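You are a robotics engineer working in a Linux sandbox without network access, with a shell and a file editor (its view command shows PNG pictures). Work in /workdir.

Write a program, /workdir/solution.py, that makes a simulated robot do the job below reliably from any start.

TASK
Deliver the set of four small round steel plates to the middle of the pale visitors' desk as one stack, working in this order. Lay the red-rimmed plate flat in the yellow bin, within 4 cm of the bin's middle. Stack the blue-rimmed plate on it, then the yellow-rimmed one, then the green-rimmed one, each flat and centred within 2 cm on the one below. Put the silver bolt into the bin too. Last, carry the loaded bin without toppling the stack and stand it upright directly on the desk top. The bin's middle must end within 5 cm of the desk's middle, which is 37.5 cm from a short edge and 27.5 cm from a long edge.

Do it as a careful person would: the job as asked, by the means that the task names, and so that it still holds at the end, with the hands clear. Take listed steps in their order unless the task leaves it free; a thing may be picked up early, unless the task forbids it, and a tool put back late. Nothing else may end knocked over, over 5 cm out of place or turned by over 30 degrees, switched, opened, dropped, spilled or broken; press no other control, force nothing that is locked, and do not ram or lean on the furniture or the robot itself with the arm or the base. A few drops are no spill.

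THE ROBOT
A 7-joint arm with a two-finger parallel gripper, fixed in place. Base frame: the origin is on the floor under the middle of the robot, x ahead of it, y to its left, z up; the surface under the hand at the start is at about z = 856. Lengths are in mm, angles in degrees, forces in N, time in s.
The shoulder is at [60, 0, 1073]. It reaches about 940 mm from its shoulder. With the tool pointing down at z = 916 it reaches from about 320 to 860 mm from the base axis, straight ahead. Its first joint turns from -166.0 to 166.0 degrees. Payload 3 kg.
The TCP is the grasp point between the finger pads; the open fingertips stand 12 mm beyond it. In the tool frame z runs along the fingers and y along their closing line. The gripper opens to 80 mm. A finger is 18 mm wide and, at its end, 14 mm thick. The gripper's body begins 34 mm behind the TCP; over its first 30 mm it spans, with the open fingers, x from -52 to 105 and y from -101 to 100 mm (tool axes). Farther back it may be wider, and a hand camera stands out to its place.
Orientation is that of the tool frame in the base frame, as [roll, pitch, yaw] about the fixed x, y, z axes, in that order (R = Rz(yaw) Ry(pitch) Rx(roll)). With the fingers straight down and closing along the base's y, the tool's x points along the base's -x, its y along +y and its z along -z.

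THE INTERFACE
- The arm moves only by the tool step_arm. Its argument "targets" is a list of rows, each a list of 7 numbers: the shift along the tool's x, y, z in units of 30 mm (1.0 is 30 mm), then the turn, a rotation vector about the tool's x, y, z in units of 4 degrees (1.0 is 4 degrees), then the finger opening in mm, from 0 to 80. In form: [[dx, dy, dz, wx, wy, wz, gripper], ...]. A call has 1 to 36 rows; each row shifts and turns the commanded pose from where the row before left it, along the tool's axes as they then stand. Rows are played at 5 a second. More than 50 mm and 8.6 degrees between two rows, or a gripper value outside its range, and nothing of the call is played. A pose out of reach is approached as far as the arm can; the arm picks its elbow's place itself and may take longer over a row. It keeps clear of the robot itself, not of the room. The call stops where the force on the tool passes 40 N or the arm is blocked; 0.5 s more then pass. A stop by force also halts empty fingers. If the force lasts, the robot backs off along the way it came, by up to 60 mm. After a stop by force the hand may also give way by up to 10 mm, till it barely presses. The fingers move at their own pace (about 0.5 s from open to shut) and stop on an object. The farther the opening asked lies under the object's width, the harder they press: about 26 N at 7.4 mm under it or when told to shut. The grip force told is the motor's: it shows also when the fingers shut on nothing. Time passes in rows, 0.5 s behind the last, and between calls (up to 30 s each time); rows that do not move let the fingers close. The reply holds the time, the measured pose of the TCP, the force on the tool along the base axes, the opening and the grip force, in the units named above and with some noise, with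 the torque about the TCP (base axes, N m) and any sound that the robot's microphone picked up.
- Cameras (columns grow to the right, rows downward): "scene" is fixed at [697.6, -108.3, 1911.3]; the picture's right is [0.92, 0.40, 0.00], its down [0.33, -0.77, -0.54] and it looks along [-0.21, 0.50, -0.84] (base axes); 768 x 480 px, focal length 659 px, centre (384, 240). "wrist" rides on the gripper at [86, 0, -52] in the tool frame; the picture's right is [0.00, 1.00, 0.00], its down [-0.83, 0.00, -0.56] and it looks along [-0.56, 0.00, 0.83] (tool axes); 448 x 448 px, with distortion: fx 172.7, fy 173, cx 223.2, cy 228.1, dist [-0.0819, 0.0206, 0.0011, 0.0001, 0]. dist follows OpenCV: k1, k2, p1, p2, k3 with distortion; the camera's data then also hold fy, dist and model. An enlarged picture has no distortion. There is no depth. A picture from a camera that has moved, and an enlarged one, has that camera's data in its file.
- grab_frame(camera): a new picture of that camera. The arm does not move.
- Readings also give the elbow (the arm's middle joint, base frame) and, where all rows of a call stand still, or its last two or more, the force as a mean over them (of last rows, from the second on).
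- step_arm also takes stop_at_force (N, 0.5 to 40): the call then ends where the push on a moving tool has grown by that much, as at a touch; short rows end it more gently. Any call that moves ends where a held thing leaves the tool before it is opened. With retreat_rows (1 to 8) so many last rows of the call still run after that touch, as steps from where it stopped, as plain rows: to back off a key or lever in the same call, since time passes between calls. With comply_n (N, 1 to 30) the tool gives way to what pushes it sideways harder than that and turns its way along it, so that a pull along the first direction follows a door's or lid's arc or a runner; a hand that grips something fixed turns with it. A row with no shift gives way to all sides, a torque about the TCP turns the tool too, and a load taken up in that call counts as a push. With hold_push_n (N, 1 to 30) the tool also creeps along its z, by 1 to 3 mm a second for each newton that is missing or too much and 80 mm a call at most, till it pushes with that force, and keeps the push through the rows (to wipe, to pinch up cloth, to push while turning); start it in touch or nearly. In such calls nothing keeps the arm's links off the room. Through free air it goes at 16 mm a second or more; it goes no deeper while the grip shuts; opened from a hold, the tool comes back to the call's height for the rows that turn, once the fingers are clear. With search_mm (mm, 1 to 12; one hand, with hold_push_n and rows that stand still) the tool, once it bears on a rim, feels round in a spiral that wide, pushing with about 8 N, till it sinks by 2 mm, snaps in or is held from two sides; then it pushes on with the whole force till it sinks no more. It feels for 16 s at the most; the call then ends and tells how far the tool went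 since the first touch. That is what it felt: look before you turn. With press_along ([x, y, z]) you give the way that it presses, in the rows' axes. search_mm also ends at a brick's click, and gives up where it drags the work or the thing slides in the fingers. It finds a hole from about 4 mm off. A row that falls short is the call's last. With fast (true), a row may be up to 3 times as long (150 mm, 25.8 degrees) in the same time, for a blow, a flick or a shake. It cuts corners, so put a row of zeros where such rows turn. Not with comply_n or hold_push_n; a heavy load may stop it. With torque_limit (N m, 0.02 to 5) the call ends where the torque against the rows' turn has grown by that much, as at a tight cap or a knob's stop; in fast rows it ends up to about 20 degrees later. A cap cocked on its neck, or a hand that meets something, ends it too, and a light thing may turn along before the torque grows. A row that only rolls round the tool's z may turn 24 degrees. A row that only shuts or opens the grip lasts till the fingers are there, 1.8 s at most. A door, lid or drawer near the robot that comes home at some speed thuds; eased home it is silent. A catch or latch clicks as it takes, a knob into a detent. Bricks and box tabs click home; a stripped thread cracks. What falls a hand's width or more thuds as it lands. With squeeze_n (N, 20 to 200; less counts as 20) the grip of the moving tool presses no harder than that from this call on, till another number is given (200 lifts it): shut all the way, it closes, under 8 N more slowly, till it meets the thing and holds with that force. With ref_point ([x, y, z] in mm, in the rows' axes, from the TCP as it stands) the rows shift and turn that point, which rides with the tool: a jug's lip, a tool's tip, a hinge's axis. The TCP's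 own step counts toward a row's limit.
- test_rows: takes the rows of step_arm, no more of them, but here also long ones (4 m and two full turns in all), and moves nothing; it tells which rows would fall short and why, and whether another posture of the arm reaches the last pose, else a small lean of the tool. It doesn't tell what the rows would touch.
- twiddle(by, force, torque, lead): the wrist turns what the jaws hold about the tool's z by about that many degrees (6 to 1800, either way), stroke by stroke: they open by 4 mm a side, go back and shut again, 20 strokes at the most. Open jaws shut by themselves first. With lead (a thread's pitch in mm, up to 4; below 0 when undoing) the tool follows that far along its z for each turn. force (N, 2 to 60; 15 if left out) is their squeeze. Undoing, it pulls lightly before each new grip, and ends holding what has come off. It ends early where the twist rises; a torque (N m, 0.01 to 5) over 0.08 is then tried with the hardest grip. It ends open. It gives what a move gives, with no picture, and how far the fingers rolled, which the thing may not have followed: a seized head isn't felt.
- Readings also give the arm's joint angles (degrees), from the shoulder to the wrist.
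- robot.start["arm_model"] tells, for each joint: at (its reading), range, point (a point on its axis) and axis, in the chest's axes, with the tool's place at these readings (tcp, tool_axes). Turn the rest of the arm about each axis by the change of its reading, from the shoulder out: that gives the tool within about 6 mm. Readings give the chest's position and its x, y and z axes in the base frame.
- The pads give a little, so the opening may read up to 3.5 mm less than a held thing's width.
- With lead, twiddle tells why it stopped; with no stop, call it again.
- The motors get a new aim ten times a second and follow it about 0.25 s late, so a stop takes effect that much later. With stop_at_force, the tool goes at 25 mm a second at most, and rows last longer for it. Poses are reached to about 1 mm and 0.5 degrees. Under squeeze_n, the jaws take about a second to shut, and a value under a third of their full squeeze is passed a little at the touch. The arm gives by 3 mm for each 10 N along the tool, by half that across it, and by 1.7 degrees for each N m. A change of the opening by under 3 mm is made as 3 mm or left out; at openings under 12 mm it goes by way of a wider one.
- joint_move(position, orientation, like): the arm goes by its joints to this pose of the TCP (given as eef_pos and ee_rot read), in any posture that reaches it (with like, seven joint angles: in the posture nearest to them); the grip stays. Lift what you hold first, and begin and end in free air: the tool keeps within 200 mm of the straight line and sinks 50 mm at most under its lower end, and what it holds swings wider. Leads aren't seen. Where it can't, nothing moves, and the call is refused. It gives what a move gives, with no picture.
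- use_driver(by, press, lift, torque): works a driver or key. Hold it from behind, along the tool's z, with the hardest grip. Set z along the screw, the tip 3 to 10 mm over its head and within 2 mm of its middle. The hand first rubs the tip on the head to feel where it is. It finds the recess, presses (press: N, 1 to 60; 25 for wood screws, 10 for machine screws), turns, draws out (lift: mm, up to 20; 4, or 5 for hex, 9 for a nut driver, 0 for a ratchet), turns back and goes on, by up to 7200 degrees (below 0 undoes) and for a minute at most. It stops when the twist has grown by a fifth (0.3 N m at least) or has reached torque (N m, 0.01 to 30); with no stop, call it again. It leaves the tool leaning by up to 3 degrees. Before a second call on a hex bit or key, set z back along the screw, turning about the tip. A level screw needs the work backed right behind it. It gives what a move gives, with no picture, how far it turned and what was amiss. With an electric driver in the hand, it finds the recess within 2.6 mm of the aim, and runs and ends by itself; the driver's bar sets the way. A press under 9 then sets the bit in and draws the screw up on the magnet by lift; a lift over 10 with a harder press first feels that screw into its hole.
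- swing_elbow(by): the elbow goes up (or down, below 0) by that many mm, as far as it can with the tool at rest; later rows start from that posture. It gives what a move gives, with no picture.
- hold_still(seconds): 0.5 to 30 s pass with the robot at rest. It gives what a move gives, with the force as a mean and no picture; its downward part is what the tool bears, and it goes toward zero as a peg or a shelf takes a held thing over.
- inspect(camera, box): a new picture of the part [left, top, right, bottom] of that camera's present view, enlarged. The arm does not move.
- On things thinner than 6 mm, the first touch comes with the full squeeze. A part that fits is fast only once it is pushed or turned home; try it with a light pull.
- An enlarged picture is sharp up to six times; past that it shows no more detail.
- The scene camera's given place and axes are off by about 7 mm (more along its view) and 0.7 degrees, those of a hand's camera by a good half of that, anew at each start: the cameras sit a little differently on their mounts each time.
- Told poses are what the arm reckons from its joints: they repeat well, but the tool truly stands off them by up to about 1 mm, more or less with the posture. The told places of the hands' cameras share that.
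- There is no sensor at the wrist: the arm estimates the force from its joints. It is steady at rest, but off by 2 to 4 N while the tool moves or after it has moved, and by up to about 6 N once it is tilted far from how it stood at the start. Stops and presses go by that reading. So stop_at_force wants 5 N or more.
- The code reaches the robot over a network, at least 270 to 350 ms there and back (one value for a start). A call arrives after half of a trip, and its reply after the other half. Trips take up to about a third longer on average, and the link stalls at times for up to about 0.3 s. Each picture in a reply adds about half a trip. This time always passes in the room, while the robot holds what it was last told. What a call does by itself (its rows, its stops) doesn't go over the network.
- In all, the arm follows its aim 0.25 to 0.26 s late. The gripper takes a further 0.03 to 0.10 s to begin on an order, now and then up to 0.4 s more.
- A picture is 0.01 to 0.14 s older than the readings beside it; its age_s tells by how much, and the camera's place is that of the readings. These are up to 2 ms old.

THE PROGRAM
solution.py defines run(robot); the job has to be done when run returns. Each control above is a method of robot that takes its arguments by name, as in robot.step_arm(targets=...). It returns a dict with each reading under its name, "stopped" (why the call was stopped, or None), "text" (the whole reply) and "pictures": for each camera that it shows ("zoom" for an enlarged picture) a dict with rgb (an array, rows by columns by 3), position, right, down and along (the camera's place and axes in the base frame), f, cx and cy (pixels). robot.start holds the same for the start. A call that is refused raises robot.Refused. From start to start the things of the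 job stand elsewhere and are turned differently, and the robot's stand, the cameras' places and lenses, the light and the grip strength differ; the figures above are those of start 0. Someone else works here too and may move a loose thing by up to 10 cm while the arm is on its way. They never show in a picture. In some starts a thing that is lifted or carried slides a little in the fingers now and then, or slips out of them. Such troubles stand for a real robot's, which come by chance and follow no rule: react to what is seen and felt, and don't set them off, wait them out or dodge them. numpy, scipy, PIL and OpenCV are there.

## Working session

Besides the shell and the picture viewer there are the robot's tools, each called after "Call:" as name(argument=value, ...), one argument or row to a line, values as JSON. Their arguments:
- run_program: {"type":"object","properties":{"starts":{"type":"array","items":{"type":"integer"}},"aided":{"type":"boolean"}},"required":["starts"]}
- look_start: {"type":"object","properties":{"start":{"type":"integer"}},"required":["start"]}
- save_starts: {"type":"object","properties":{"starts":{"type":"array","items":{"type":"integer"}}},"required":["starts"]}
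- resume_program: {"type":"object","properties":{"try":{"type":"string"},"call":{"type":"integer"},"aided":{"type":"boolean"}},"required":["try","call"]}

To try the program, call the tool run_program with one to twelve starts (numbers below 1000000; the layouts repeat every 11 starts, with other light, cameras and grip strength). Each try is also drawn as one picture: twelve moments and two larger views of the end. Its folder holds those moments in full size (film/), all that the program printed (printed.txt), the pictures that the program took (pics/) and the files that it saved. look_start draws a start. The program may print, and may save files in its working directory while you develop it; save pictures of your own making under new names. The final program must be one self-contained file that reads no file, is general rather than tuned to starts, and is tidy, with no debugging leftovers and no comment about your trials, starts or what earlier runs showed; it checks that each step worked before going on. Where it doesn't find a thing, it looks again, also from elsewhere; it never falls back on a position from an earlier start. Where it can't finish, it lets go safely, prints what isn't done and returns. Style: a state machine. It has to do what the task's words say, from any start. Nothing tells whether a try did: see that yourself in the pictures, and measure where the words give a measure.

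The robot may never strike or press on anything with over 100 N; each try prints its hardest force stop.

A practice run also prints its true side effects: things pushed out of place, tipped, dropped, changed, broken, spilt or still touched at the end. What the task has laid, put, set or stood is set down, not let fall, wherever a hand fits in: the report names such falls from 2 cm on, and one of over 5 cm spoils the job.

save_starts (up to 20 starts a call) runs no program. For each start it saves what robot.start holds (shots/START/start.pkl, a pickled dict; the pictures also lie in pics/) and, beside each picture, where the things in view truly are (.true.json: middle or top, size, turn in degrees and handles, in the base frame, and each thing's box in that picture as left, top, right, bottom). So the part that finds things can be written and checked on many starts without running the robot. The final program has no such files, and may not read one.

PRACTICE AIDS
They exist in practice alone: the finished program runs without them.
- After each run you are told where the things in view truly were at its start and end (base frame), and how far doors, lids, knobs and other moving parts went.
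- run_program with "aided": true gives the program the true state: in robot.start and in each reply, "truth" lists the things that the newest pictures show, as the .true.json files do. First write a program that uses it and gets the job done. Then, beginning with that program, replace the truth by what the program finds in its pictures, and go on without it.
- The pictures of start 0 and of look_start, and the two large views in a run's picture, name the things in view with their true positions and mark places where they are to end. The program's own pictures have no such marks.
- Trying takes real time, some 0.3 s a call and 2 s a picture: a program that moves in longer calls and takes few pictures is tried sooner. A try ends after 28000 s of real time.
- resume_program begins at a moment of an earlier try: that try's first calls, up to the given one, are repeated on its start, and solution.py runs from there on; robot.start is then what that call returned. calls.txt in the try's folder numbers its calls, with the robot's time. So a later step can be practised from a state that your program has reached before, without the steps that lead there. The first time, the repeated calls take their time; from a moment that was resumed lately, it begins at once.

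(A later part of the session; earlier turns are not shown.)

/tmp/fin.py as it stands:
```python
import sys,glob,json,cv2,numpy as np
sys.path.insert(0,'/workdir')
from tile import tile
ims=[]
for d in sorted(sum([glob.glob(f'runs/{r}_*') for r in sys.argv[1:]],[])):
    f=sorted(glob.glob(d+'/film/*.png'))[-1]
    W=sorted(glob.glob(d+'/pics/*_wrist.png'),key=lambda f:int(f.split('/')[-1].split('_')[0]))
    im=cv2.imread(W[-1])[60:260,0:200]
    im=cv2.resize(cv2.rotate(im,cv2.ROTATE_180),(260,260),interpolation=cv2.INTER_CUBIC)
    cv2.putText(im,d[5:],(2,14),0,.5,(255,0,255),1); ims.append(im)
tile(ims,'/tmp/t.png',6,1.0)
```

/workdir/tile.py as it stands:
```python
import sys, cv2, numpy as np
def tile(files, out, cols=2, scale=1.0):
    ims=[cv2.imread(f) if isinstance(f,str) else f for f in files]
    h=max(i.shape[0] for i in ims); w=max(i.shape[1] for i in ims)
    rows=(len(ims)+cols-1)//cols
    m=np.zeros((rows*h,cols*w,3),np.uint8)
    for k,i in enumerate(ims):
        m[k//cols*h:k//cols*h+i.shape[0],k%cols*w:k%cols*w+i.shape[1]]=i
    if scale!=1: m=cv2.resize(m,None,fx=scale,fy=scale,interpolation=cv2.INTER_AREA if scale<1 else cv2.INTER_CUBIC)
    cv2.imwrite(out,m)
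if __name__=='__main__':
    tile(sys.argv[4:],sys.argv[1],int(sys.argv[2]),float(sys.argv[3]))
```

View /workdir/runs/047_start128/film.png

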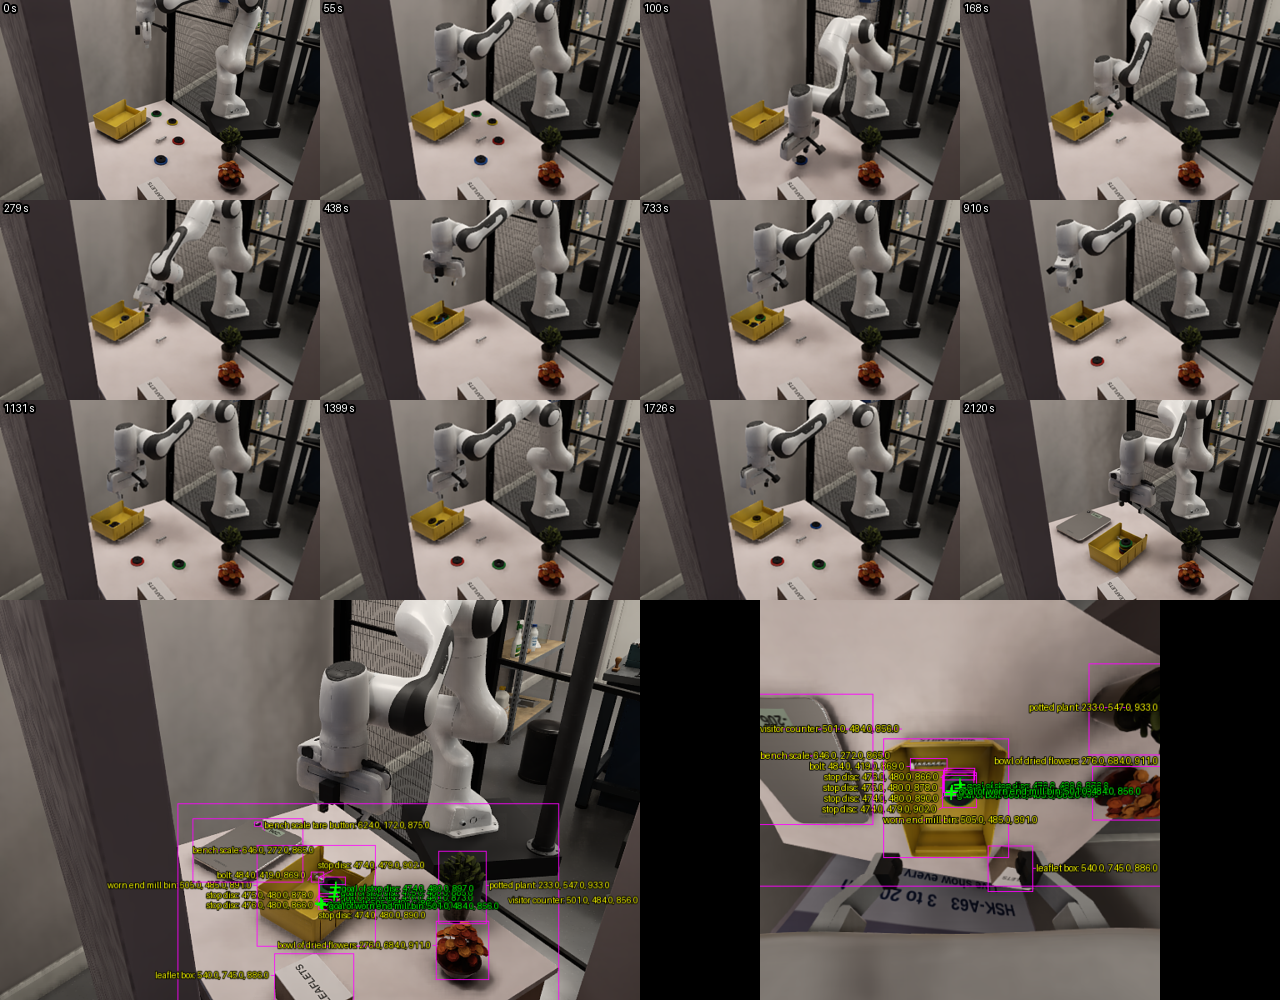

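```bash
cd /workdir && cat runs/047_start128/printed.txt; ls runs/047_start128 runs/047_start128/film; wc -l runs/047_start128/calls.txt; python3 /tmp/fin.py 047
```

```text
carry (green): stopped in row 8: the held thing left the tool; the commanded pose is now the measured one
carry (green): stopped in row 13: the held thing left the tool; the commanded pose is now the measured one
carry (green): stopped in row 7: the held thing left the tool; the commanded pose is now the measured one
grip (blue): the fingers are 0 mm apart
carry (green): stopped in row 6: the held thing left the tool; the commanded pose is now the measured one
set_down (blue): stopped in row 3: the force on the tool changed by as much as was asked; the commanded pose now lies on the row's line, as far along as the tool got
carry (yellow): stopped in row 4: the held thing left the tool; the commanded pose is now the measured one
carry (yellow): stopped in row 5: the held thing left the tool; the commanded pose is now the measured one
carry (green): stopped in row 26: the held thing left the tool; the commanded pose is now the measured one
Done: the loaded bin stands at the desk's middle.
runs/047_start128:
calls.txt
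film
film.png
pics
printed.txt
solution.py

runs/047_start128/film:
00_0s.png
01_55s.png
02_100s.png
03_168s.png
04_279s.png
05_438s.png
06_733s.png
07_910s.png
08_1131s.png
09_1399s.png
10_1726s.png
11_2120s.png
1139 runs/047_start128/calls.txt
```

```bash
cd /workdir && sed -n 1,420p solution.py
```

```text
"""Stack four steel plates in the yellow bin, add the bolt, and stand the bin at the desk's middle.

The bin's front edge rests on the tare button of a scale, so the empty bin is first set back a little.
Lengths are in mm and angles in degrees, in the base frame unless said otherwise.
A pose of the hand is [x, y, z, roll, pitch, yaw].
"""
import contextlib
import copy
import itertools
from collections import Counter, deque
from dataclasses import dataclass, replace
from enum import Enum

import cv2
import numpy as np
from scipy import ndimage
from scipy.spatial.transform import Rotation

DESK_Z = 856.0
DESK_HALF = np.array([275.0, 375.0])
TRAVEL_Z = DESK_Z + 200
COLOURS = ("red", "blue", "yellow", "green")
HUES = {"red": (0, 28), "blue": (218, 35), "yellow": (50, 28), "green": (135, 40)}   # middle and spread
TONES = {"pale": 0.6, "bright": 0.25}   # least on the light side of a border
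PLATE_HEIGHT, FLANGE_HEIGHT, FLANGE_RADIUS, HUB_RADIUS = 12.0, 5.0, 26.7, 20.0
THREAD_PITCH = 1.5
BIN_FLOOR, BIN_SILL, BIN_RIM, SCALE_HEIGHT = 4.0, 39.0, 70.0, 18.0
SHOULDER = np.array([60.0, 0.0, 1073.0])
WRIST_REACH = 702.0
UP = np.array([0.0, 0.0, 1.0])


# ---------------------------------------------------------------- geometry

def unit(angle):
    return np.array([np.cos(np.radians(angle)), np.sin(np.radians(angle)), 0.0])


def bearing(vector):
    return np.degrees(np.arctan2(vector[1], vector[0]))


def normalised(vectors):
    return vectors / np.linalg.norm(vectors, axis=-1, keepdims=True)


def apart(a, b):
    """Distance as seen from above."""
    return np.linalg.norm((a - b)[..., :2], axis=-1)


def crowding(spots, discs, radius):
    """How deep some discs (x, y, radius) reach into a circle round each spot."""
    return np.maximum(0, radius + discs[:, 2] - apart(spots[..., None, :], discs)).sum(-1)


def at_height(point, z):
    return np.array([point[0], point[1], z])


def turned(yaw):
    return Rotation.from_euler("z", yaw, degrees=True).as_matrix()


def corners(box):
    """The eight corners of a box given as (x0, x1, y0, y1, z0, z1)."""
    return np.array(list(itertools.product(*np.reshape(box, (3, 2)))), float)


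def circle(radius, z, count=32):
    return np.array([radius * unit(angle) + z * UP for angle in np.arange(count) * 360 / count])


def skin(box, step=5.0):
    """Points spread over the faces of a box."""
    ticks = [np.linspace(a, b, int(np.ceil((b - a) / step)) + 1) for a, b in np.reshape(box, (3, 2))]
    grid = np.stack(np.meshgrid(*ticks, indexing="ij"), -1)
    outer = np.ones(grid.shape[:3], bool)
    outer[1:-1, 1:-1, 1:-1] = False
    return grid[outer]


def exits(origins, directions, boxes):
    """How far along each ray it has left the last box that it meets; 0 if it meets none."""
    low, high = (boxes.T.copy()[..., None] - origins.T.copy()[:, None]) / (directions.T.copy()[:, None] + 1e-9)
    enter, leave = np.minimum(low, high).max(0), np.maximum(low, high).min(0)
    return np.where(enter < leave, leave, 0).max(0, initial=0)


@dataclass
class Thing:
    """Where a rigid thing is: the middle of its underside and its axes (as columns)."""
    origin: np.ndarray
    axes: np.ndarray

    def at(self, points):
        return np.asarray(points, float) @ self.axes.T + self.origin

    def local(self, points):
        return (points - self.origin) @ self.axes

    @property
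    def yaw(self):
        return bearing(self.axes[:, 0])

    @property
    def tilt(self):
        return np.degrees(np.arccos(np.clip(self.axes[2, 2], -1, 1)))

    @property
    def level(self):
        return self.tilt < 1


# ---------------------------------------------------------------- shapes

@dataclass
class Outline:
    """The look of a thing: convex parts, with +1 if they have the colour and -1 if the colour lies round them."""
    colour: str
    parts: list
    lowest: float = -1.0   # borders below this height of the thing aren't trusted
    weight: float = 1.0    # of an edge that is borne out, where there are few


@dataclass
class Kind:
    """How a small thing is handled."""
    points: np.ndarray   # its surface
    opening: float       # of the fingers, on the way to it
    release: float       # of the fingers, to let it go
    widths: tuple        # between which the fingers stop on a good grip
    tips: float          # height of the fingertips over its underside
    stages: tuple        # heights over the grip at which the hand stops for a new look


FLANGE = np.vstack([circle(FLANGE_RADIUS, 0), circle(FLANGE_RADIUS, FLANGE_HEIGHT)])
HUB_TOP = circle(HUB_RADIUS, PLATE_HEIGHT)
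HUB = np.vstack([circle(HUB_RADIUS, FLANGE_HEIGHT), HUB_TOP])
PLATE = Kind(np.vstack([FLANGE, HUB, circle(10, PLATE_HEIGHT, 8)]), 54, 48, (34, 42), 7.5, (70, 14))
OVERTURNED = Kind(PLATE.points * [1, 1, -1] + PLATE_HEIGHT * UP, 66, 62, (47, 56), 3.0, (70,))
BOLT = Kind(skin((-30, 30, -9, 9, 0, 17)), 52, 16, (5, 13), 3.0, (100,))

# The bin's x runs from its low front wall to its rear wall, which has a lip on the inside.
BIN_POINTS = np.vstack([skin(box) for box in (
    (-100, 100, 71, 75, 0, BIN_RIM), (-100, 100, -75, -71, 0, BIN_RIM), (96, 100, -75, 75, 0, BIN_RIM),
    (-100, -96, -75, 75, 0, BIN_SILL), (-100, -96, 58, 75, 0, BIN_RIM), (-100, -96, -75, -58, 0, BIN_RIM),
    (84, 96, -71, 71, 55, 63))])
SCALE_BOX = (-128, 92, -85, 85, -SCALE_HEIGHT, 0)   # under the bin, as that first stands
LOADING_PLACE = (13, 0, 0)   # of the bin on the scale; its front edge is clear of the tare button there
STACK_PLACE = (-23, 16, BIN_FLOOR)   # near the middle, where the hand fits between the walls
BAYS = [(x, y, BIN_FLOOR) for x in (-28, -42) for y in range(-39, 40, 13)]   # where the hand can take a plate
PORCH = (-175, 12, 0)                # before the low wall
PROPS = [(-108, y, 22) for y in range(-40, 41, 10)]   # where a plate can stand on its rim against the low wall
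HANDLES = ((-18, 73, 55), (12, 73, 55), (-48, 73, 55))   # on the wall next to the stack; the first is in balance
WALL_WIDTHS = (1.2, 7)
WALL_FLARE = Rotation.from_euler("x", -3, degrees=True).as_matrix()
# To right an overturned plate: the hand's lean and the height of the flange's middle, lying and then standing.
STROKE = ((27, PLATE_HEIGHT - FLANGE_HEIGHT / 2), (-60, FLANGE_RADIUS))

OUTLINES = {colour: Outline(colour, [(FLANGE, 1), (HUB, -1), (HUB_TOP, -1)]) for colour in COLOURS}
RIMS = {colour: Outline(colour, [(FLANGE, 1)]) for colour in COLOURS}   # all that shows of a covered plate
BACK = Outline("bright", [(OVERTURNED.points[:len(FLANGE)], -1)], weight=1.5)   # an overturned plate is bare steel
OUTLINES["desk"] = Outline("pale", [(corners((-1, 1, -1, 1, 0, 0))[::2] * [*DESK_HALF, 0], 1)])
OUTLINES["bin"] = Outline("yellow", [
    (np.array([(x, y, top) for x, y in path] + [(0.98 * x, 0.97 * y, 0) for x, y in path]), 1) for path, top in (
        ([(-100, 62), (-100, 70), (-95, 75), (95, 75), (100, 70)], BIN_RIM),
        ([(-100, -62), (-100, -70), (-95, -75), (95, -75), (100, -70)], BIN_RIM),
        ([(95, 75), (100, 70), (100, -70), (95, -75)], BIN_RIM),
        ([(-100, 70), (-100, -70)], BIN_SILL))], lowest=15.0)

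# The hand as boxes in the tool frame.
PALM = np.reshape([(-22, 22, -102, 102, -60, -34), (-31, 31, -104, 106, -125, -60), (-52, -29, -15, 15, -83, -46),
                   (-46, 46, -90, 46, -270, -110)], (-1, 3, 2))
CAMERA = np.reshape([(84, 108, -15, 15, -80, -48), (74, 111, -15, 15, -84, -58),
                     (28, 84, -7, 7, -100, -67)], (-1, 3, 2))
BODY_CORNERS = np.vstack([corners(box) for box in (*PALM, *CAMERA)])


def finger_boxes(gap):
    boxes = []
    for half_width, inner, outer, z0, z1 in ((9.5, 0, 14, -6, 12), (10, 4, 20, -14, -6), (11, 8, 26, -34, -14)):
        inner, outer = gap / 2 + inner, gap / 2 + outer
        boxes += [(-half_width, half_width, inner, outer, z0, z1), (-half_width, half_width, -outer, -inner, z0, z1)]
    return np.reshape(boxes, (-1, 3, 2))


def hand_boxes(*gaps):
    return np.vstack([PALM, CAMERA, *map(finger_boxes, gaps)])


# ---------------------------------------------------------------- pictures

class Calibration:
    """What is learnt about a camera: its error on the mount and its colour cast."""

    def __init__(self):
        self.mount = np.zeros(6)
        self.gains = np.ones(3, np.float32)


class View:
    """One picture with the camera that took it; the hand is left out of it."""

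    def __init__(self, picture, calibration, tool=None, gap=None):
        self.picture, self.calibration = picture, calibration
        self.focal = picture["f"]
        self.matrix = np.array([[picture["f"], 0, picture["cx"] - 0.5],
                                [0, picture.get("fy", picture["f"]), picture["cy"] - 0.5], [0, 0, 1]])
        self.distortion = np.array(picture.get("dist", [0] * 5), float)
        self.told_axes = np.array([picture["right"], picture["down"], picture["along"]], float).T
        self.rgb = cv2.GaussianBlur(picture["rgb"].astype(np.float32), (0, 0), 0.7 if self.focal < 300 else 1.2)
        self.clear = np.ones(self.rgb.shape[:2], bool) if tool is None else ~self._hand_pixels(tool, gap)
        self.borders = {}

    @property
    def position(self):
        return self.picture["position"] + self.told_axes @ self.calibration.mount[:3]

    @property
    def axes(self):
        return self.told_axes @ Rotation.from_rotvec(self.calibration.mount[3:]).as_matrix()

    def directions(self, pixels):
        """Unit rays through pixels, in the camera's frame."""
        flat = cv2.undistortPointsIter(np.reshape(pixels, (-1, 1, 2)).astype(float), self.matrix, self.distortion,
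                                       None, None, (cv2.TERM_CRITERIA_COUNT, 12, 0))[:, 0]
        return normalised(np.c_[flat, np.ones(len(flat))])

    def pixels(self, points):
        """Where points appear; those behind the camera get a place far outside the picture."""
        x, y, depth = np.moveaxis((points - self.position) @ self.axes, -1, 0)
        x, y = x / np.maximum(depth, 1), y / np.maximum(depth, 1)
        k1, k2, p1, p2, k3 = self.distortion
        r2 = np.minimum(x * x + y * y, 6)
        radial = 1 + r2 * (k1 + r2 * (k2 + r2 * k3))
        bent = np.stack([x * radial + 2 * p1 * x * y + p2 * (r2 + 2 * x * x),
                         y * radial + 2 * p2 * x * y + p1 * (r2 + 2 * y * y)], -1)
        bent[(depth <= 1) | (r2 >= 6)] = -9
        return bent * np.diag(self.matrix)[:2] + self.matrix[:2, 2]

    def sample(self, layer, points):
        """A layer of the picture at a 2D array of points, and 1 where those points are in clear view."""
        where = self.pixels(points).astype(np.float32)
        seen = cv2.remap(self.clear.astype(np.float32), where, None, cv2.INTER_NEAREST)
        return cv2.remap(layer.astype(np.float32), where, None, cv2.INTER_LINEAR), seen

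    def without(self, points):
        """The same view, less the pixels that these points cover."""
        clear = self.clear.astype(np.uint8)
        radii = 5 * self.focal / np.linalg.norm(points - self.position, axis=1)
        for (column, row), radius in zip(self.pixels(points), radii):
            cv2.circle(clear, (round(column), round(row)), round(radius), 0, -1)
        view = copy.copy(self)
        view.clear, view.borders = clear > 0, {}
        return view

    def _hand_pixels(self, tool, gap):
        height, width = self.rgb.shape[:2]
        grid = np.stack(np.meshgrid(np.arange(1.5, width, 4), np.arange(1.5, height, 4)), -1)
        rays = self.directions(grid) @ self.axes.T @ tool.axes
        hidden = exits(tool.local(self.position[None]), rays, np.vstack([PALM, finger_boxes(gap)]) + [-3, 3]) > 0
        return cv2.resize(hidden.reshape(grid.shape[:2]).astype(np.float32), (width, height)) > 0.1

    def balanced(self):
        gains = self.calibration.gains
        return np.minimum(self.rgb * gains, 255 * gains.min())

    def colour(self, name):
        """A layer that is above zero where the picture has that colour."""
        rgb = self.balanced()
        hue, spread = np.radians(HUES[name])
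        phases = np.radians([0, 120, 240]) - hue
        along, across = rgb @ np.cos(phases), rgb @ np.sin(phases)
        return (along - np.abs(across) / np.tan(spread) - 0.12 * rgb.max(2) - 3).astype(np.float32)

    def tone(self, name):
        """How 'pale' (in its darkest channel) or 'bright' (in any) the picture is, as a share of the utmost."""
        grey = self.balanced().min(2) if name == "pale" else self.balanced().max(2)
        return grey / np.percentile(grey[self.clear], 96)

    def edges(self, name):
        """Rays to the border of a colour or a tone, the directions out of it, and whether a second colour is near."""
        if name not in self.borders:
            layer = self.colour(name) if name in HUES else self.tone(name)
            high, low = cv2.dilate(layer, np.ones((5, 5))), cv2.erode(layer, np.ones((5, 5)))
            steep = (high > 3) & (low < 0.45 * high) if name in HUES else (high > TONES[name]) & (low < 0.8 * high)
            usable = self.clear & steep
            slope = np.gradient(cv2.GaussianBlur(layer, (0, 0), 1.0))
            layer, found = layer - (high + low) / 2, []
            for down, right in ((0, 1), (1, 0)):
                beyond = np.roll(layer, (-down, -right), (0, 1))
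                row, col = np.nonzero(((layer * beyond < 0) & usable)[:-1, :-1])
                share = layer[row, col] / (layer - beyond)[row, col]
                found.append(np.c_[col + right * share, row + down * share, slope[1][row, col], slope[0][row, col]])
            found = np.vstack(found + [[0, 0, 1, 0]])
            rays = self.directions(found[:, :2])
            outward = self.directions(found[:, :2] - normalised(found[:, 2:] + 1e-9)) - rays
            others = np.max([self.colour(other) for other in ("red", "blue", "green") if other != name], 0)
            mixed = cv2.dilate(others, np.ones((7, 7)))[tuple(found[:, 1::-1].astype(int).T)] > 8
            self.borders[name] = rays, normalised(outward), mixed
        rays, outward, mixed = self.borders[name]
        return rays @ self.axes.T, outward @ self.axes.T, mixed


def match_outline(view, thing, outline, gate):
    """Pair the colour's border with the thing's outline.

    Gives, for each pair within the gate, the gap (as an angle), the outline's normal, the point on the outline
    (from the camera) and the number of the outline's edge.
    """
    rays, outward, mixed = view.edges(outline.colour)
    middle = thing.origin - view.position
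    distance = np.linalg.norm(middle)
    size = max(np.linalg.norm(part, axis=1).max() for part, _ in outline.parts) + gate
    if size < distance:
        near = rays @ middle > np.sqrt(distance ** 2 - size ** 2)
        rays, outward, mixed = rays[near], outward[near], mixed[near]
    best = np.full(len(rays), gate / distance + 0.7 / view.focal)
    gaps, normals, points, numbers = np.zeros(len(rays)), 0 * rays, 0 * rays, np.full(len(rays), -1)
    for index, (part, sign) in enumerate(outline.parts):
        hull = thing.at(part) - view.position
        ring = cv2.convexHull((hull[:, :2] / np.maximum(-hull[:, 2:], 1)).astype(np.float32), returnPoints=False)[:, 0]
        start, along = hull[ring], hull[np.roll(ring, -1)] - hull[ring]
        normal = normalised(np.cross(start, along))
        normal *= -np.sign(normal @ hull.mean(0))[:, None]
        edge = (rays @ normal.T).argmax(1)
        normal, start, along = normal[edge], start[edge], along[edge]
        gap = (rays * normal).sum(1)
        better = (np.abs(gap) < best) & (sign * (outward * normal).sum(1) > 0.75) & ~(mixed & (sign < 0))
        across = np.cross(rays, normal)
        share = np.clip(-(start * across).sum(1) / ((along * across).sum(1) + 1e-9), 0, 1)
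        best[better], gaps[better], normals[better] = np.abs(gap[better]), gap[better], normal[better]
        points[better], numbers[better] = (start + share[:, None] * along)[better], 100 * index + ring[edge[better]]
    paired = (numbers >= 0) & (thing.local(points + view.position)[:, 2] > outline.lowest)
    return gaps[paired], normals[paired], points[paired], numbers[paired]


def fit_outlines(views, models, gates, calibrate=False):
    """Move things till their outlines lie on the colour borders in all views.

    A model is (thing, outline, freedom); freedom tells how far its shift and its turn, about the base
    axes, are expected to change. With calibrate, the camera's mount is corrected along with them.
    """
    freedom = np.concatenate([np.r_[f[:3], np.radians(f[3:])] for *_, f in models]
                             + [np.r_[[4.0] * 3, [0.01] * 3] * calibrate])
    total = np.zeros(len(freedom))
    for gate in gates:
        normal_matrix, pull = np.eye(len(freedom)), -total
        for view, (index, (thing, outline, _)) in itertools.product(views, enumerate(models)):
            gaps, normals, points, _ = match_outline(view, thing, outline, gate)
            ranges = np.linalg.norm(points, axis=1, keepdims=True)
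            rows = np.zeros((len(gaps), len(freedom)))
            lever = points + view.position - thing.origin
            rows[:, 6 * index:6 * index + 6] = np.c_[normals, np.cross(lever, normals)] / ranges
            rows[:, -6:] = -np.c_[normals @ view.told_axes, np.cross(points, normals) @ view.axes] / ranges
            rows *= freedom
            noise = 0.5 / view.focal + 0.3 / ranges[:, 0]
            tolerance = 0.4 * gate / ranges[:, 0] + 0.3 / view.focal
            weights = min(1, 60 / max(len(gaps), 1)) / noise ** 2 / (1 + (gaps / tolerance) ** 2)
            normal_matrix += rows.T @ (rows * weights[:, None])
            pull = pull + rows.T @ (gaps * weights)
        step = np.linalg.solve(normal_matrix, pull)
        total += step
        *moves, mount = (step * freedom).reshape(-1, 6)
        for (thing, *_), move in zip(models, moves):
            thing.origin = thing.origin + move[:3]
            thing.axes = Rotation.from_rotvec(move[3:]).as_matrix() @ thing.axes
        views[0].calibration.mount += mount


def plan_grid(frame, half, step, z):
    """Points of a level grid at height z, around a frame's origin and along its axes."""
    ticks = [np.arange(-h, h + step / 2, step) for h in half]
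    x, y = np.meshgrid(*ticks, indexing="ij")
    grid = x[..., None] * unit(frame.yaw) + y[..., None] * unit(frame.yaw + 90) + frame.origin
    grid[..., 2] = z
    return grid


def bar_kernel(length, width, angle, step):
    """A rectangle turned by an angle, as a filter on a plan grid."""
    reach = int(np.hypot(length, width) / 2 / step) + 1
    x, y = np.mgrid[-reach:reach + 1, -reach:reach + 1] * step
    cos, sin = unit(angle)[:2]
    inside = np.minimum(length / 2 - np.abs(x * cos + y * sin), width / 2 - np.abs(y * cos - x * sin))
    return np.clip(inside / step + 0.5, 0, 1).astype(np.float32)


def filtered(layer, kernel):
    return cv2.filter2D(layer, -1, kernel, borderType=cv2.BORDER_CONSTANT)


def peak(layer):
    return np.unravel_index(layer.argmax(), layer.shape)


def best_rectangle(evidence, grid, size, step):
    """The place and turn of the rectangle that covers the most evidence, and the mean evidence in it."""
    scores = np.array([filtered(evidence, bar_kernel(*size, angle, step)) for angle in range(0, 180, 2)])
    turn, *cell = peak(scores)
    yaw = 2.0 * turn + bearing(grid[1, 0] - grid[0, 0])
    return grid[tuple(cell)].copy(), yaw, scores.max() * step ** 2 / np.prod(size)


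# ---------------------------------------------------------------- finding things

ON_LEVEL = np.array([20, 20, 0, 0, 0, 0.0])
UPRIGHT = np.array([30, 30, 0, 0, 0, 6.0])
ANYHOW = np.array([20, 20, 10, 25, 25, 0.0])


def find_desk(views):
    """The desk top, roughly; its x axis points away from the robot, across the short way."""
    grid = plan_grid(Thing(SHOULDER, np.eye(3)), (1200, 1200), 12, DESK_Z)
    evidence = np.zeros(grid.shape[:2], np.float32)
    for view in views:
        layer = np.where(view.tone("pale") > 0.72, 1, np.where(view.colour("yellow") > 0, 0.3, -0.4))
        evidence += np.prod(view.sample(layer, grid), 0) / len(views)
    origin, yaw, score = best_rectangle(evidence, grid, 2 * DESK_HALF, 12)
```

```bash
cd /workdir && sed -n 420,900p solution.py
```

```text
    origin, yaw, score = best_rectangle(evidence, grid, 2 * DESK_HALF, 12)
    if score < 0.2:
        return None
    return Thing(origin, turned(yaw if unit(yaw) @ (origin - SHOULDER) > 0 else yaw + 180))


def balance_colours(views, desk):
    """Take the colour cast out, so that the desk top is grey."""
    grid = plan_grid(desk, DESK_HALF - 20, 10, DESK_Z)
    colours = [np.ones((1, 3), np.float32)]
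    for view in views:
        rgb, seen = view.sample(view.rgb, grid)
        colours.append(rgb[(seen > 0) & (rgb.max(2) < 245) & (rgb.min(2) > 0.55 * np.median(rgb[seen > 0]))])
        view.borders.clear()
    colours = np.vstack(colours)
    views[0].calibration.gains = np.median(colours[:, 1:2] / colours, 0)


def fit_bin(views, guess, freedom):
    """The bin near a guess, and how many points of the yellow border bear it out."""
    tray = replace(guess)
    fit_outlines(views, [(tray, OUTLINES["bin"], freedom)], (20, 15, 10, 8, 5, 4, 3, 2, 2))
    return tray, sum(len(match_outline(view, tray, OUTLINES["bin"], 1.5)[0]) for view in views)


def follow_bin(views, last):
    """The same for a bin that may have been moved by a hand's width; its last place is favoured."""
    shifts = np.vstack([circle(40, 0, 6), circle(80, 0, 12)])
    fits = [fit_bin(views, replace(last, origin=last.origin + shift), UPRIGHT) for shift in shifts]
    fits = [fit_bin(views, last, UPRIGHT)] + [(tray, 0.85 * support) for tray, support in fits]
    return max(fits, key=lambda fit: fit[1])


def stand_bin(views, guess, may_lean):
    """The bin standing on the desk or on the scale or, where that fits much better, leaning between them; or None."""
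    tray, support = fit_bin(views, guess, np.array([20, 20, 6, 3, 3, 6]))
    fits = [fit_bin(views, Thing(at_height(tray.origin, DESK_Z + height), turned(tray.yaw)), UPRIGHT)
            for height in (0, SCALE_HEIGHT)]
    tray, support = max(fits + [(tray, 0.65 * support)] * may_lean, key=lambda fit: fit[1])
    return tray if support > 400 else None


def guess_bin(views, desk):
    """The bin, roughly, from the yellow that the views have in common."""
    grid = plan_grid(desk, DESK_HALF + 60, 6, DESK_Z + 40)
    samples = np.array([view.sample(view.colour("yellow") > 0, grid) for view in views])
    share = samples.prod(1).sum(0) / np.maximum(samples[:, 1].sum(0), 1)
    origin, yaw, _ = best_rectangle(share ** 2 - 0.5, grid, (200, 150), 6)
    fits = [fit_bin(views, Thing(origin - 30 * UP, turned(yaw + turn)), np.array([20, 20, 10, 2, 2, 10]))
            for turn in (0, 90, 180, 270)]
    return max(fits, key=lambda fit: fit[1])[0]


def ring_kernel(inner, outer, step):
    x, y = np.mgrid[-44:45:step, -44:45:step]
    ring = ((np.hypot(x, y) >= inner) & (np.hypot(x, y) <= outer)).astype(np.float32)
    return ring / ring.sum()


def best_places(scores, grid, least, count):
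    """The highest peaks of a score, well apart from each other."""
    places = []
    while len(places) < count and scores.max() > least:
        places.append(grid[peak(scores)])
        scores = np.where(apart(grid, places[-1]) < 30, 0, scores)
    return places


def fit_plate(views, outline, guess, freedom):
    """The plate near a guess, and how many edges of its outline lie on a border in the pictures."""
    plate = replace(guess)
    fit_outlines(views, [(plate, outline, ON_LEVEL)], (9, 6, 4))
    fit_outlines(views, [(plate, outline, freedom)], (5, 4, 3, 2, 2, 1.5, 1.5))
    return plate, outline.weight * sum(len(set(match_outline(view, plate, outline, 1.0)[3])) for view in views)


def best_fit(views, outline, guesses, freedom):
    fits = [fit_plate(views, outline, guess, freedom) for guess in guesses]
    return max(fits, key=lambda fit: fit[1] * (1 - fit[0].tilt / 300), default=(None, 0))


def fit_leaning_plate(views, outline, guess):
    """The same for a plate that may lean steeply, to any side."""
    leans = [guess.axes, *Rotation.from_rotvec(circle(50, 0, 8), degrees=True).as_matrix()]
    plate, _ = best_fit(views, outline, [replace(guess, axes=axes) for axes in leans], ANYHOW)
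    return fit_plate(views, outline, plate, ANYHOW)


def plate_guesses(views, outline, frame, half, levels):
    """The likeliest places in an area and on some levels for a coloured ring round a hub, or for a dark disc."""
    if outline is BACK:
        kernel = ring_kernel(6, 25, 2) - 0.7 * ring_kernel(30, 38, 2)
        masks = [(view.tone("bright") < 0.7) & np.all([view.colour(name) < 5 for name in COLOURS], 0) for view in views]
    else:
        kernel = ring_kernel(20, 28, 2) - ring_kernel(0, 14, 2) - 0.3 * ring_kernel(36, 44, 2)
        layers = [view.colour(outline.colour) for view in views]
        masks = [layer > 0.45 * cv2.dilate(np.maximum(layer, 0), np.ones((15, 15))) for layer in layers]
    grids = np.array([plan_grid(frame, half, 2, level + 7) for level in levels])
    scores = np.zeros(grids.shape[:3], np.float32)
    for view, mask in zip(views, masks):
        for score, grid in zip(scores, grids):
            score += np.maximum(filtered(np.prod(view.sample(mask, grid), 0), kernel), -0.1)
    return [Thing(place - 7 * UP, np.eye(3)) for place in best_places(scores, grids, 0.12, 4)]


def find_plate(views, outline, frame, half, level, freedom):
    """A plate that lies about flat on a level, or None."""
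    plate, support = best_fit(views, outline, plate_guesses(views, outline, frame, half, [level]), freedom)
    return plate if support >= 25 + 5 * len(views) else None


def bolt_guesses(views, desk, level):
    """The likeliest places for a small bar that stands out from plain ground."""
    step = 2.5
    grid = plan_grid(desk, DESK_HALF - 8, step, level + 6)
    contrasts = []
    for view in views:
        pale, seen = view.sample(view.tone("pale"), grid)
        grey = np.clip(200 + 80 * np.log(pale + 0.1), 0, 255).astype(np.uint8)
        contrasts.append(seen * np.clip((np.abs(grey - cv2.medianBlur(grey, 15).astype(np.float32)) - 2) / 10, 0, 1))
    contrast = np.sort(contrasts, 0)[-3:-1].mean(0)
    scores = np.zeros_like(contrast)
    for angle in range(0, 180, 15):
        bar, near, far = (bar_kernel(*size, angle, step) for size in ((58, 11), (62, 22), (80, 40)))
        around = (filtered(contrast, far) - filtered(contrast, near)) / (far.sum() - near.sum())
        scores = np.maximum(scores, filtered(contrast, bar / bar.sum()) - 1.5 * around)
    return [place - 6 * UP for place in best_places(scores, grid, 0.15, 4)]


def ripples(grey, step, pitch):
    """How strongly a plan picture ripples at a pitch, for each of twelve directions."""
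    spectrum = np.fft.fft2(grey)
    x, y = np.meshgrid(*(np.fft.fftfreq(count, step) for count in grey.shape), indexing="ij")
    bands = (np.exp(-((x - u) ** 2 + (y - v) ** 2) / (2 * 0.1 ** 2)) for u, v, _ in circle(1 / pitch, 0, 24)[:12])
    return 2 * np.abs([np.fft.ifft2(spectrum * band) for band in bands])


def fit_bolt(view, guess):
    """The bolt near a guess, told by the pitch of its thread in an enlarged picture."""
    step = 0.4
    grid = plan_grid(Thing(guess, np.eye(3)), (63.8, 63.8), step, guess[2] + 9)
    brightness = np.log(view.picture["rgb"].mean(2) + 25)
    grey, seen = view.sample(brightness, grid)
    grey -= cv2.GaussianBlur(grey, (0, 0), 3)
    ripple = np.max(ripples(grey, step, THREAD_PITCH) - 1.3 * ripples(grey, step, 2 * THREAD_PITCH), 0)
    thread = np.clip((ripple * cv2.erode(seen, np.ones((7, 7))) - 0.003) / 0.006, 0, 1).astype(np.float32)[::2, ::2]
    scores = []
    for angle in range(0, 180, 3):
        bar, around = bar_kernel(50, 10, angle, 2 * step), bar_kernel(62, 22, angle, 2 * step)
        scores.append((3 * filtered(thread, bar) - filtered(thread, around)) / (2 * bar.sum()))
    if np.max(scores) < 0.4:
        return None
    turn, *cell = peak(np.array(scores))
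    shank = Thing(grid[::2, ::2][tuple(cell)] - 9 * UP, turned(3.0 * turn))
    grey, seen = view.sample(cv2.GaussianBlur(brightness, (0, 0), 1.2), plan_grid(shank, (36, 11), 0.5, guess[2] + 9))
    edges = np.hypot(*np.gradient(grey)) * cv2.erode(seen, np.ones((5, 5)))
    head_side = np.sign(edges[-18:].sum() - edges[:18].sum())
    return Thing(shank.at([4.5 * head_side, 0, 0]), shank.axes)


def find_clutter(views, desk, known):
    """Points on whatever stands on the desk beside the known points.

    That is the space through which no view sees the bare top and, since a pale lid looks like the top,
    also each upright side that two views see.
    """
    step, half, bare, unknown, covered = 5, DESK_HALF - 10, 0, 1, 2
    grid = plan_grid(desk, half, step, DESK_Z)
    voxels = grid + np.arange(0, 170, step)[:, None, None, None] * UP
    sights = []
    for view in views:
        pale, seen = view.sample(view.tone("pale"), grid)
        yellow, _ = view.sample(view.colour("yellow"), grid)
        glare = np.prod(view.sample(view.rgb.min(2) > 240, grid), 0).sum() / max(seen.sum(), 1)
        sight = np.select([(seen == 0) | (yellow > 10), pale > 0.55 + 0.28 * glare ** 0.5], [unknown, bare], covered)
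        rays = voxels - view.position
        cells = (desk.local(view.position + rays * (DESK_Z - view.position[2]) / rays[..., 2:])[..., :2] + half) / step
        sights.append(ndimage.map_coordinates(sight, np.moveaxis(cells, -1, 0), order=0, cval=unknown))
    sights = np.array(sights)
    free = np.ones(grid.shape[:2], bool)
    free[tuple(np.clip((desk.local(known)[:, :2] + half) / step, 0, 2 * half / step).round().astype(int).T)] = False
    sides = (np.cumprod(sights == covered, 1).sum(0) >= 2) & (ndimage.distance_transform_edt(free) * step > 20)
    hull = (sights != bare).all(0)
    feet = ndimage.binary_opening(hull[0] & sides[0], np.ones((5, 5)))
    solid = sides | ndimage.binary_propagation(sides, mask=hull & (ndimage.distance_transform_edt(~feet) * step <= 25))
    solid &= voxels[..., 2] > DESK_Z + 25
    lumps, _ = ndimage.label(solid)
    solid &= np.bincount(lumps.ravel())[lumps] > 25
    return voxels[solid & ~ndimage.binary_erosion(solid)] + step * UP


# ---------------------------------------------------------------- the arm

class Trouble(Exception):
    """A move didn't end as planned."""


class Touched(Trouble):
    """The hand met something."""


class Slipped(Trouble):
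    """What the hand held has left it."""


def twist(pose):
    """About where the last joint stands."""
    return bearing(pose[:3] - SHOULDER) + 180 - pose[5]


def hand_pose(point, yaw, pitch=0.0, roll=180.0):
    """A pose whose yaw is counted the way that the last joint can turn."""
    pose = np.array([*point, roll % 360, pitch, yaw], float)
    pose[5] += 360 * round((twist(pose) + 46) / 360)
    return pose


def shifted(pose, shift):
    return pose + np.r_[shift, 0, 0, 0]


def tool_frame(pose):
    return Thing(pose[:3], Rotation.from_euler("xyz", pose[3:], degrees=True).as_matrix())


def wrist(pose):
    """The middle of the wrist, and that of the forearm's end beside it."""
    along = tool_frame(pose).axes[:, 2]
    top = pose[:3] - 207 * along
    left = normalised(np.cross(top - SHOULDER, along))
    middle = top - 88 * np.cross(along, left)
    return np.array([middle, middle + 80 * left])


def overreach(pose):
    return np.linalg.norm(wrist(pose)[0] - SHOULDER) - WRIST_REACH


def in_reach(pose):
    return -192 < twist(pose) < 100 and overreach(pose) < 0 and apart(pose[:3], SHOULDER) > 290


def pulled_in(pose):
    """The pose, drawn toward the robot as far as its reach demands."""
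    while overreach(pose) > 0:
        pose = shifted(pose, -(overreach(pose) + 0.5) * unit(bearing(pose[:3] - SHOULDER)))
    return pose


def between(poses, step, turn):
    """Poses along a path, no more than a step and a turn apart."""
    way = [poses[0]]
    for start, end in zip(poses, poses[1:]):
        count = int(np.ceil(max(1, np.linalg.norm((end - start)[:3]) / step, np.abs(end - start)[3:].sum() / turn)))
        way += list(np.linspace(start, end, count + 1)[1:])
    return np.array(way)


def grip_pose(kind, thing, yaw, lean):
    """The hand on a thing, leaning about the fingers' closing line; it tilts as the thing does."""
    normal = thing.axes[:, 2]
    tilt = Rotation.from_rotvec(normalised(np.cross(UP, normal) + 1e-9) * thing.tilt, degrees=True)
    roll, pitch, yaw = (tilt * Rotation.from_euler("xyz", [180, lean, yaw], degrees=True)).as_euler("xyz", degrees=True)
    height = kind.tips + unit(abs(lean)) @ [12, 9.5, 0]
    return hand_pose(thing.origin + height * normal, yaw, pitch, roll)


def stroke_pose(place, lean, height):
    """The hand leaning round the middle of a flange that is so high over a place."""
    pose = hand_pose(place.at(height * UP), place.yaw, lean)
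    return shifted(pose, -6 * tool_frame(pose).axes[:, 2])


class Arm:
    """Moves the hand through poses, and takes pictures with its camera."""

    def __init__(self, robot):
        self.robot, self.reading, self.opening = robot, robot.start, 80
        self.calibration = Calibration()

    @property
    def pose(self):
        roll, pitch, yaw = self.reading["ee_rot"]
        return hand_pose(self.reading["eef_pos"], yaw, pitch, roll)

    @property
    def gap(self):
        return self.reading["finger_gap"]

    def play(self, rows, **options):
        for first in range(0, len(rows), 36):
            self.reading = self.robot.step_arm(targets=np.array(rows[first:first + 36], float).tolist(), **options)
            stopped = self.reading["stopped"]
            if stopped:
                raise (Slipped if "left the tool" in stopped else Touched)(stopped)

    def move(self, *poses, opening=None, step=45.0, turn=8.0, **options):
        self.opening = self.opening if opening is None else opening
        way = between([self.pose, *poses], step, turn)
        way = between([way[0], *map(pulled_in, way[1:])], 49, 8.5)
        frames = [tool_frame(pose) for pose in way]
        self.play([[*a.local(b.origin) / 30, *Rotation.from_matrix(a.axes.T @ b.axes).as_rotvec(degrees=True) / 4,
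                    self.opening] for a, b in zip(frames, frames[1:])], **options)
        if np.abs(self.pose - way[-1]).max() > 8:
            raise Trouble("the arm fell short of its aim")

    def feel_to(self, pose, slack, force=8):
        """Go gently to a pose; a touch within the slack of it is no trouble."""
        try:
            self.move(pose, step=4, stop_at_force=force)
        except Touched:
            if np.linalg.norm((self.pose - pose)[:3]) > slack:
                raise

    def set_fingers(self, opening, squeeze=200):
        self.opening = opening
        self.play([[0, 0, 0, 0, 0, 0, opening]], squeeze_n=squeeze)

    def rise(self):
        if self.pose[2] < TRAVEL_Z - 5:
            self.move(shifted(self.pose, (TRAVEL_Z - self.pose[2]) * UP), step=30)

    def travel(self, pose):
        """Go with the empty hand to a pose that is clear of everything on the desk."""
        self.rise()
        self.move(pose, opening=80)
        if abs(self.reading["joint angles"][2]) > 35:
            self.centre_elbow()

    def centre_elbow(self):
        """Bring the elbow back over the line from the shoulder to the hand, which keeps its pose."""
        pose, joints = self.pose, self.reading["joint angles"]
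        like = [float(bearing(pose[:3] - SHOULDER)), joints[1], 0, joints[3], 0, joints[5], float(twist(pose))]
        with contextlib.suppress(self.robot.Refused):
            self.reading = self.robot.joint_move(position=self.reading["eef_pos"], orientation=self.reading["ee_rot"],
                                                 like=like)

    def wipe(self, shift):
        """Press on what the fingertips touch, and slide them along."""
        count = int(np.linalg.norm(shift) / 2.5) + 1
        still = [0, 0, 0, 0, 0, 0, self.opening]
        self.play([still] * 4 + [[*shift @ tool_frame(self.pose).axes / 30 / count, *still[3:]]] * count, hold_push_n=8)

    def view(self, picture):
        return View(picture, self.calibration, tool_frame(self.pose), self.gap)

    def look(self):
        return self.view(self.robot.grab_frame(camera="wrist")["pictures"]["wrist"])

    def look_closely(self, point, radius=70):
        """The whole picture, and the part round a point enlarged."""
        whole = self.look()
        half = int(np.clip(radius * whole.focal / np.linalg.norm(point - whole.position), 38, 120))
        middle = np.clip(whole.pixels(point[None])[0], half, np.array(whole.rgb.shape[1::-1]) - half).astype(int)
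        reply = self.robot.inspect(camera="wrist", box=np.r_[middle - half, middle + half].tolist())
        return [whole, self.view(reply["pictures"]["zoom"])]


# ---------------------------------------------------------------- planning

class Room:
    """What the hand has to keep clear of: the desk top, points on the things on it, and the space behind it."""

    def __init__(self, desk, points):
        self.desk, self.points = desk, points[np.argsort(-points[:, 2])]
        self.tops = self.points[np.unique(self.points[:, :2] // 5, axis=0, return_index=True)[1]]

    def clearance(self, pose, boxes):
        tool = tool_frame(pose)
        points = self.points[(apart(self.points, tool.at(-160 * UP)) < 220) & (self.points[:, 2] > pose[2] - 45)]
        local, (low, high) = tool.local(points).T.copy()[:, None], boxes.T.copy()[..., None]
        outside = np.maximum(low - local, local - high)
        distances = np.sqrt((np.maximum(outside, 0) ** 2).sum(0)) + np.minimum(outside.max(0), 0)
        body = self.desk.local(tool.at(BODY_CORNERS))
        joint = (np.linalg.norm(points[:, None] - wrist(pose), axis=2) - [55, 48]).min(initial=99)
        return min(distances.min(initial=99), joint, body[:, 2].min(), DESK_HALF[0] + 50 - body[:, 0].max())

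    def choose(self, options, boxes, wanted=14.0):
        """Of options (cost, pose or poses, ...), the best one that the hand can come down to, or None."""
        best, best_cost = None, np.inf
        for option in sorted(options, key=lambda option: option[0]):
            cost, poses = option[0], np.reshape(option[1], (-1, 6))
            if cost >= best_cost:
                break
            if not all(in_reach(pose) and in_reach(shifted(pose, 60 * UP)) for pose in poses):
                continue
            clear = wanted
            for height, pose in itertools.product((0, 20, 45), poses):
                if clear > 0 and cost + wanted - clear < best_cost:
                    clear = min(clear, self.clearance(shifted(pose, height * UP), boxes))
            cost += wanted - clear + 8 * max(0, 6 - clear)
            if clear > 0 and cost < best_cost:
                best, best_cost = option, cost
        return best

    def lowest(self, pose, boxes, berth):
        """The least height of a pose at which the boxes pass over all that comes within a berth of their sides."""
        tool, boxes = tool_frame(pose), boxes + np.outer([berth, berth, 8], [-1, 1])
        tool.origin = tool.origin + (DESK_Z - tool.at(corners(boxes[-1]))[:, 2].min()) * UP
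        tops = tool.local(self.tops[apart(self.tops, tool.origin - 70 * tool.axes[:, 2]) < 160])
        return tool.origin[2] + exits(tops, -tool.axes[2:], boxes).max(initial=0)

    def route(self, start, goal, boxes, porch=None):
        """A low way for a load, the last of the boxes, from over one pose to over another.

        It may bend round what is in the way, and may come in by a porch, where the hand has done turning.
        """
        def along(stops):
            doubled = np.repeat(between(stops, 25, 8), 2, 0)
            way = (doubled[1:] + doubled[:-1]) / 2
            heights = np.array([self.lowest(pose, boxes, min(10, 2 + apart(pose, goal) / 12)) for pose in way])
            heights[[0, -1]] = np.maximum(heights[[0, -1]], way[[0, -1], 2] + 10)
            heights, index = ndimage.maximum_filter1d(heights, 3), np.arange(len(way))
            way[:, 2] = (heights - 15 * np.abs(index[:, None] - index)).max(1)
            return way[::2]

        def effort(stops):
            way = along(stops)
            return apart(way[1:], way[:-1]) @ (way[1:, 2] + way[:-1, 2] - 2 * DESK_Z - 20) ** 2

        def bent(first, rest, lengths):
            bends = [shifted((first + rest[0]) / 2, shift) for length in lengths for shift in circle(length, 0, 8)]
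            bends = [bend for bend in bends if (np.abs(self.desk.local(bend[:3]))[:2] < DESK_HALF - 50).all()]
            return min([[first, *rest]] + [[first, bend, *rest] for bend in bends], key=effort)

        entry = [goal] if porch is None else bent(np.r_[porch[:2], goal[2:]], [goal], [30])
        return along(min([start, goal], bent(start, entry, [60, 120]), key=effort))


# ---------------------------------------------------------------- the job

class State(Enum):
    """Each state is the method of Job with that name, which returns the next state."""
    FIND_DESK = "find_desk"
    SURVEY = "survey"
    DECIDE = "decide"
    SEARCH = "search"
    APPROACH = "approach"
    DRAG = "drag"
    GRIP = "grip"
    CARRY = "carry"
    SET_DOWN = "set_down"
    TURN_OVER = "turn_over"
    INSPECT = "inspect"
    GRIP_BIN = "grip_bin"
    SHIFT_BIN = "shift_bin"
    CARRY_BIN = "carry_bin"
    RECOVER = "recover"
    GIVE_UP = "give_up"
    END = "end"


def discs(things, but):
    """The other things as seen from above, roughly, as discs (x, y, radius)."""
    rows = [[*thing.origin[:2], 23] for name, thing in things.items() if name not in (but, "bolt")]
    if "bolt" in things:
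        rows += [[*things["bolt"].at([along, 0, 0])[:2], 5] for along in (-24, 0, 24)]
    return np.reshape(rows, (-1, 3))


class Job:
    # x, y and height from the desk's middle, yaw from the desk's, and pitch
    SURVEY_POSES = ((-110, 0, 340, 180, 0), (0, -130, 300, 270, -10), (70, 0, 260, 330, -25), (-70, 110, 320, 120, 0))
    MOST_VISITS = 45   # of one state for one thing

    def __init__(self, robot):
        self.arm = Arm(robot)
        self.desk = self.tray = self.scale = self.clutter = None
        self.things = {}       # where the plates and the bolt were last known to be
        self.kinds = dict.fromkeys(COLOURS, PLATE) | {"bolt": BOLT}
        self.unsure = []       # which of them have to be looked for
        self.laid = []         # which of them have been set down in their places
        self.fallen = set()    # what has slipped or strayed; it is taken up again wherever it lies
        self.missed = set()    # plates in the bin that the fingers failed to take as they lie
        self.dragged = Counter()   # since the last good grip
        self.name = "desk"     # what is being worked on
        self.holding = False
        self.blocked = False   # the held thing didn't get to its place
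        self.lean = 0          # of the hand on the thing
        self.aim = None        # the pose to grip at or to let go at
        self.target = None     # where the held thing is to lie
```

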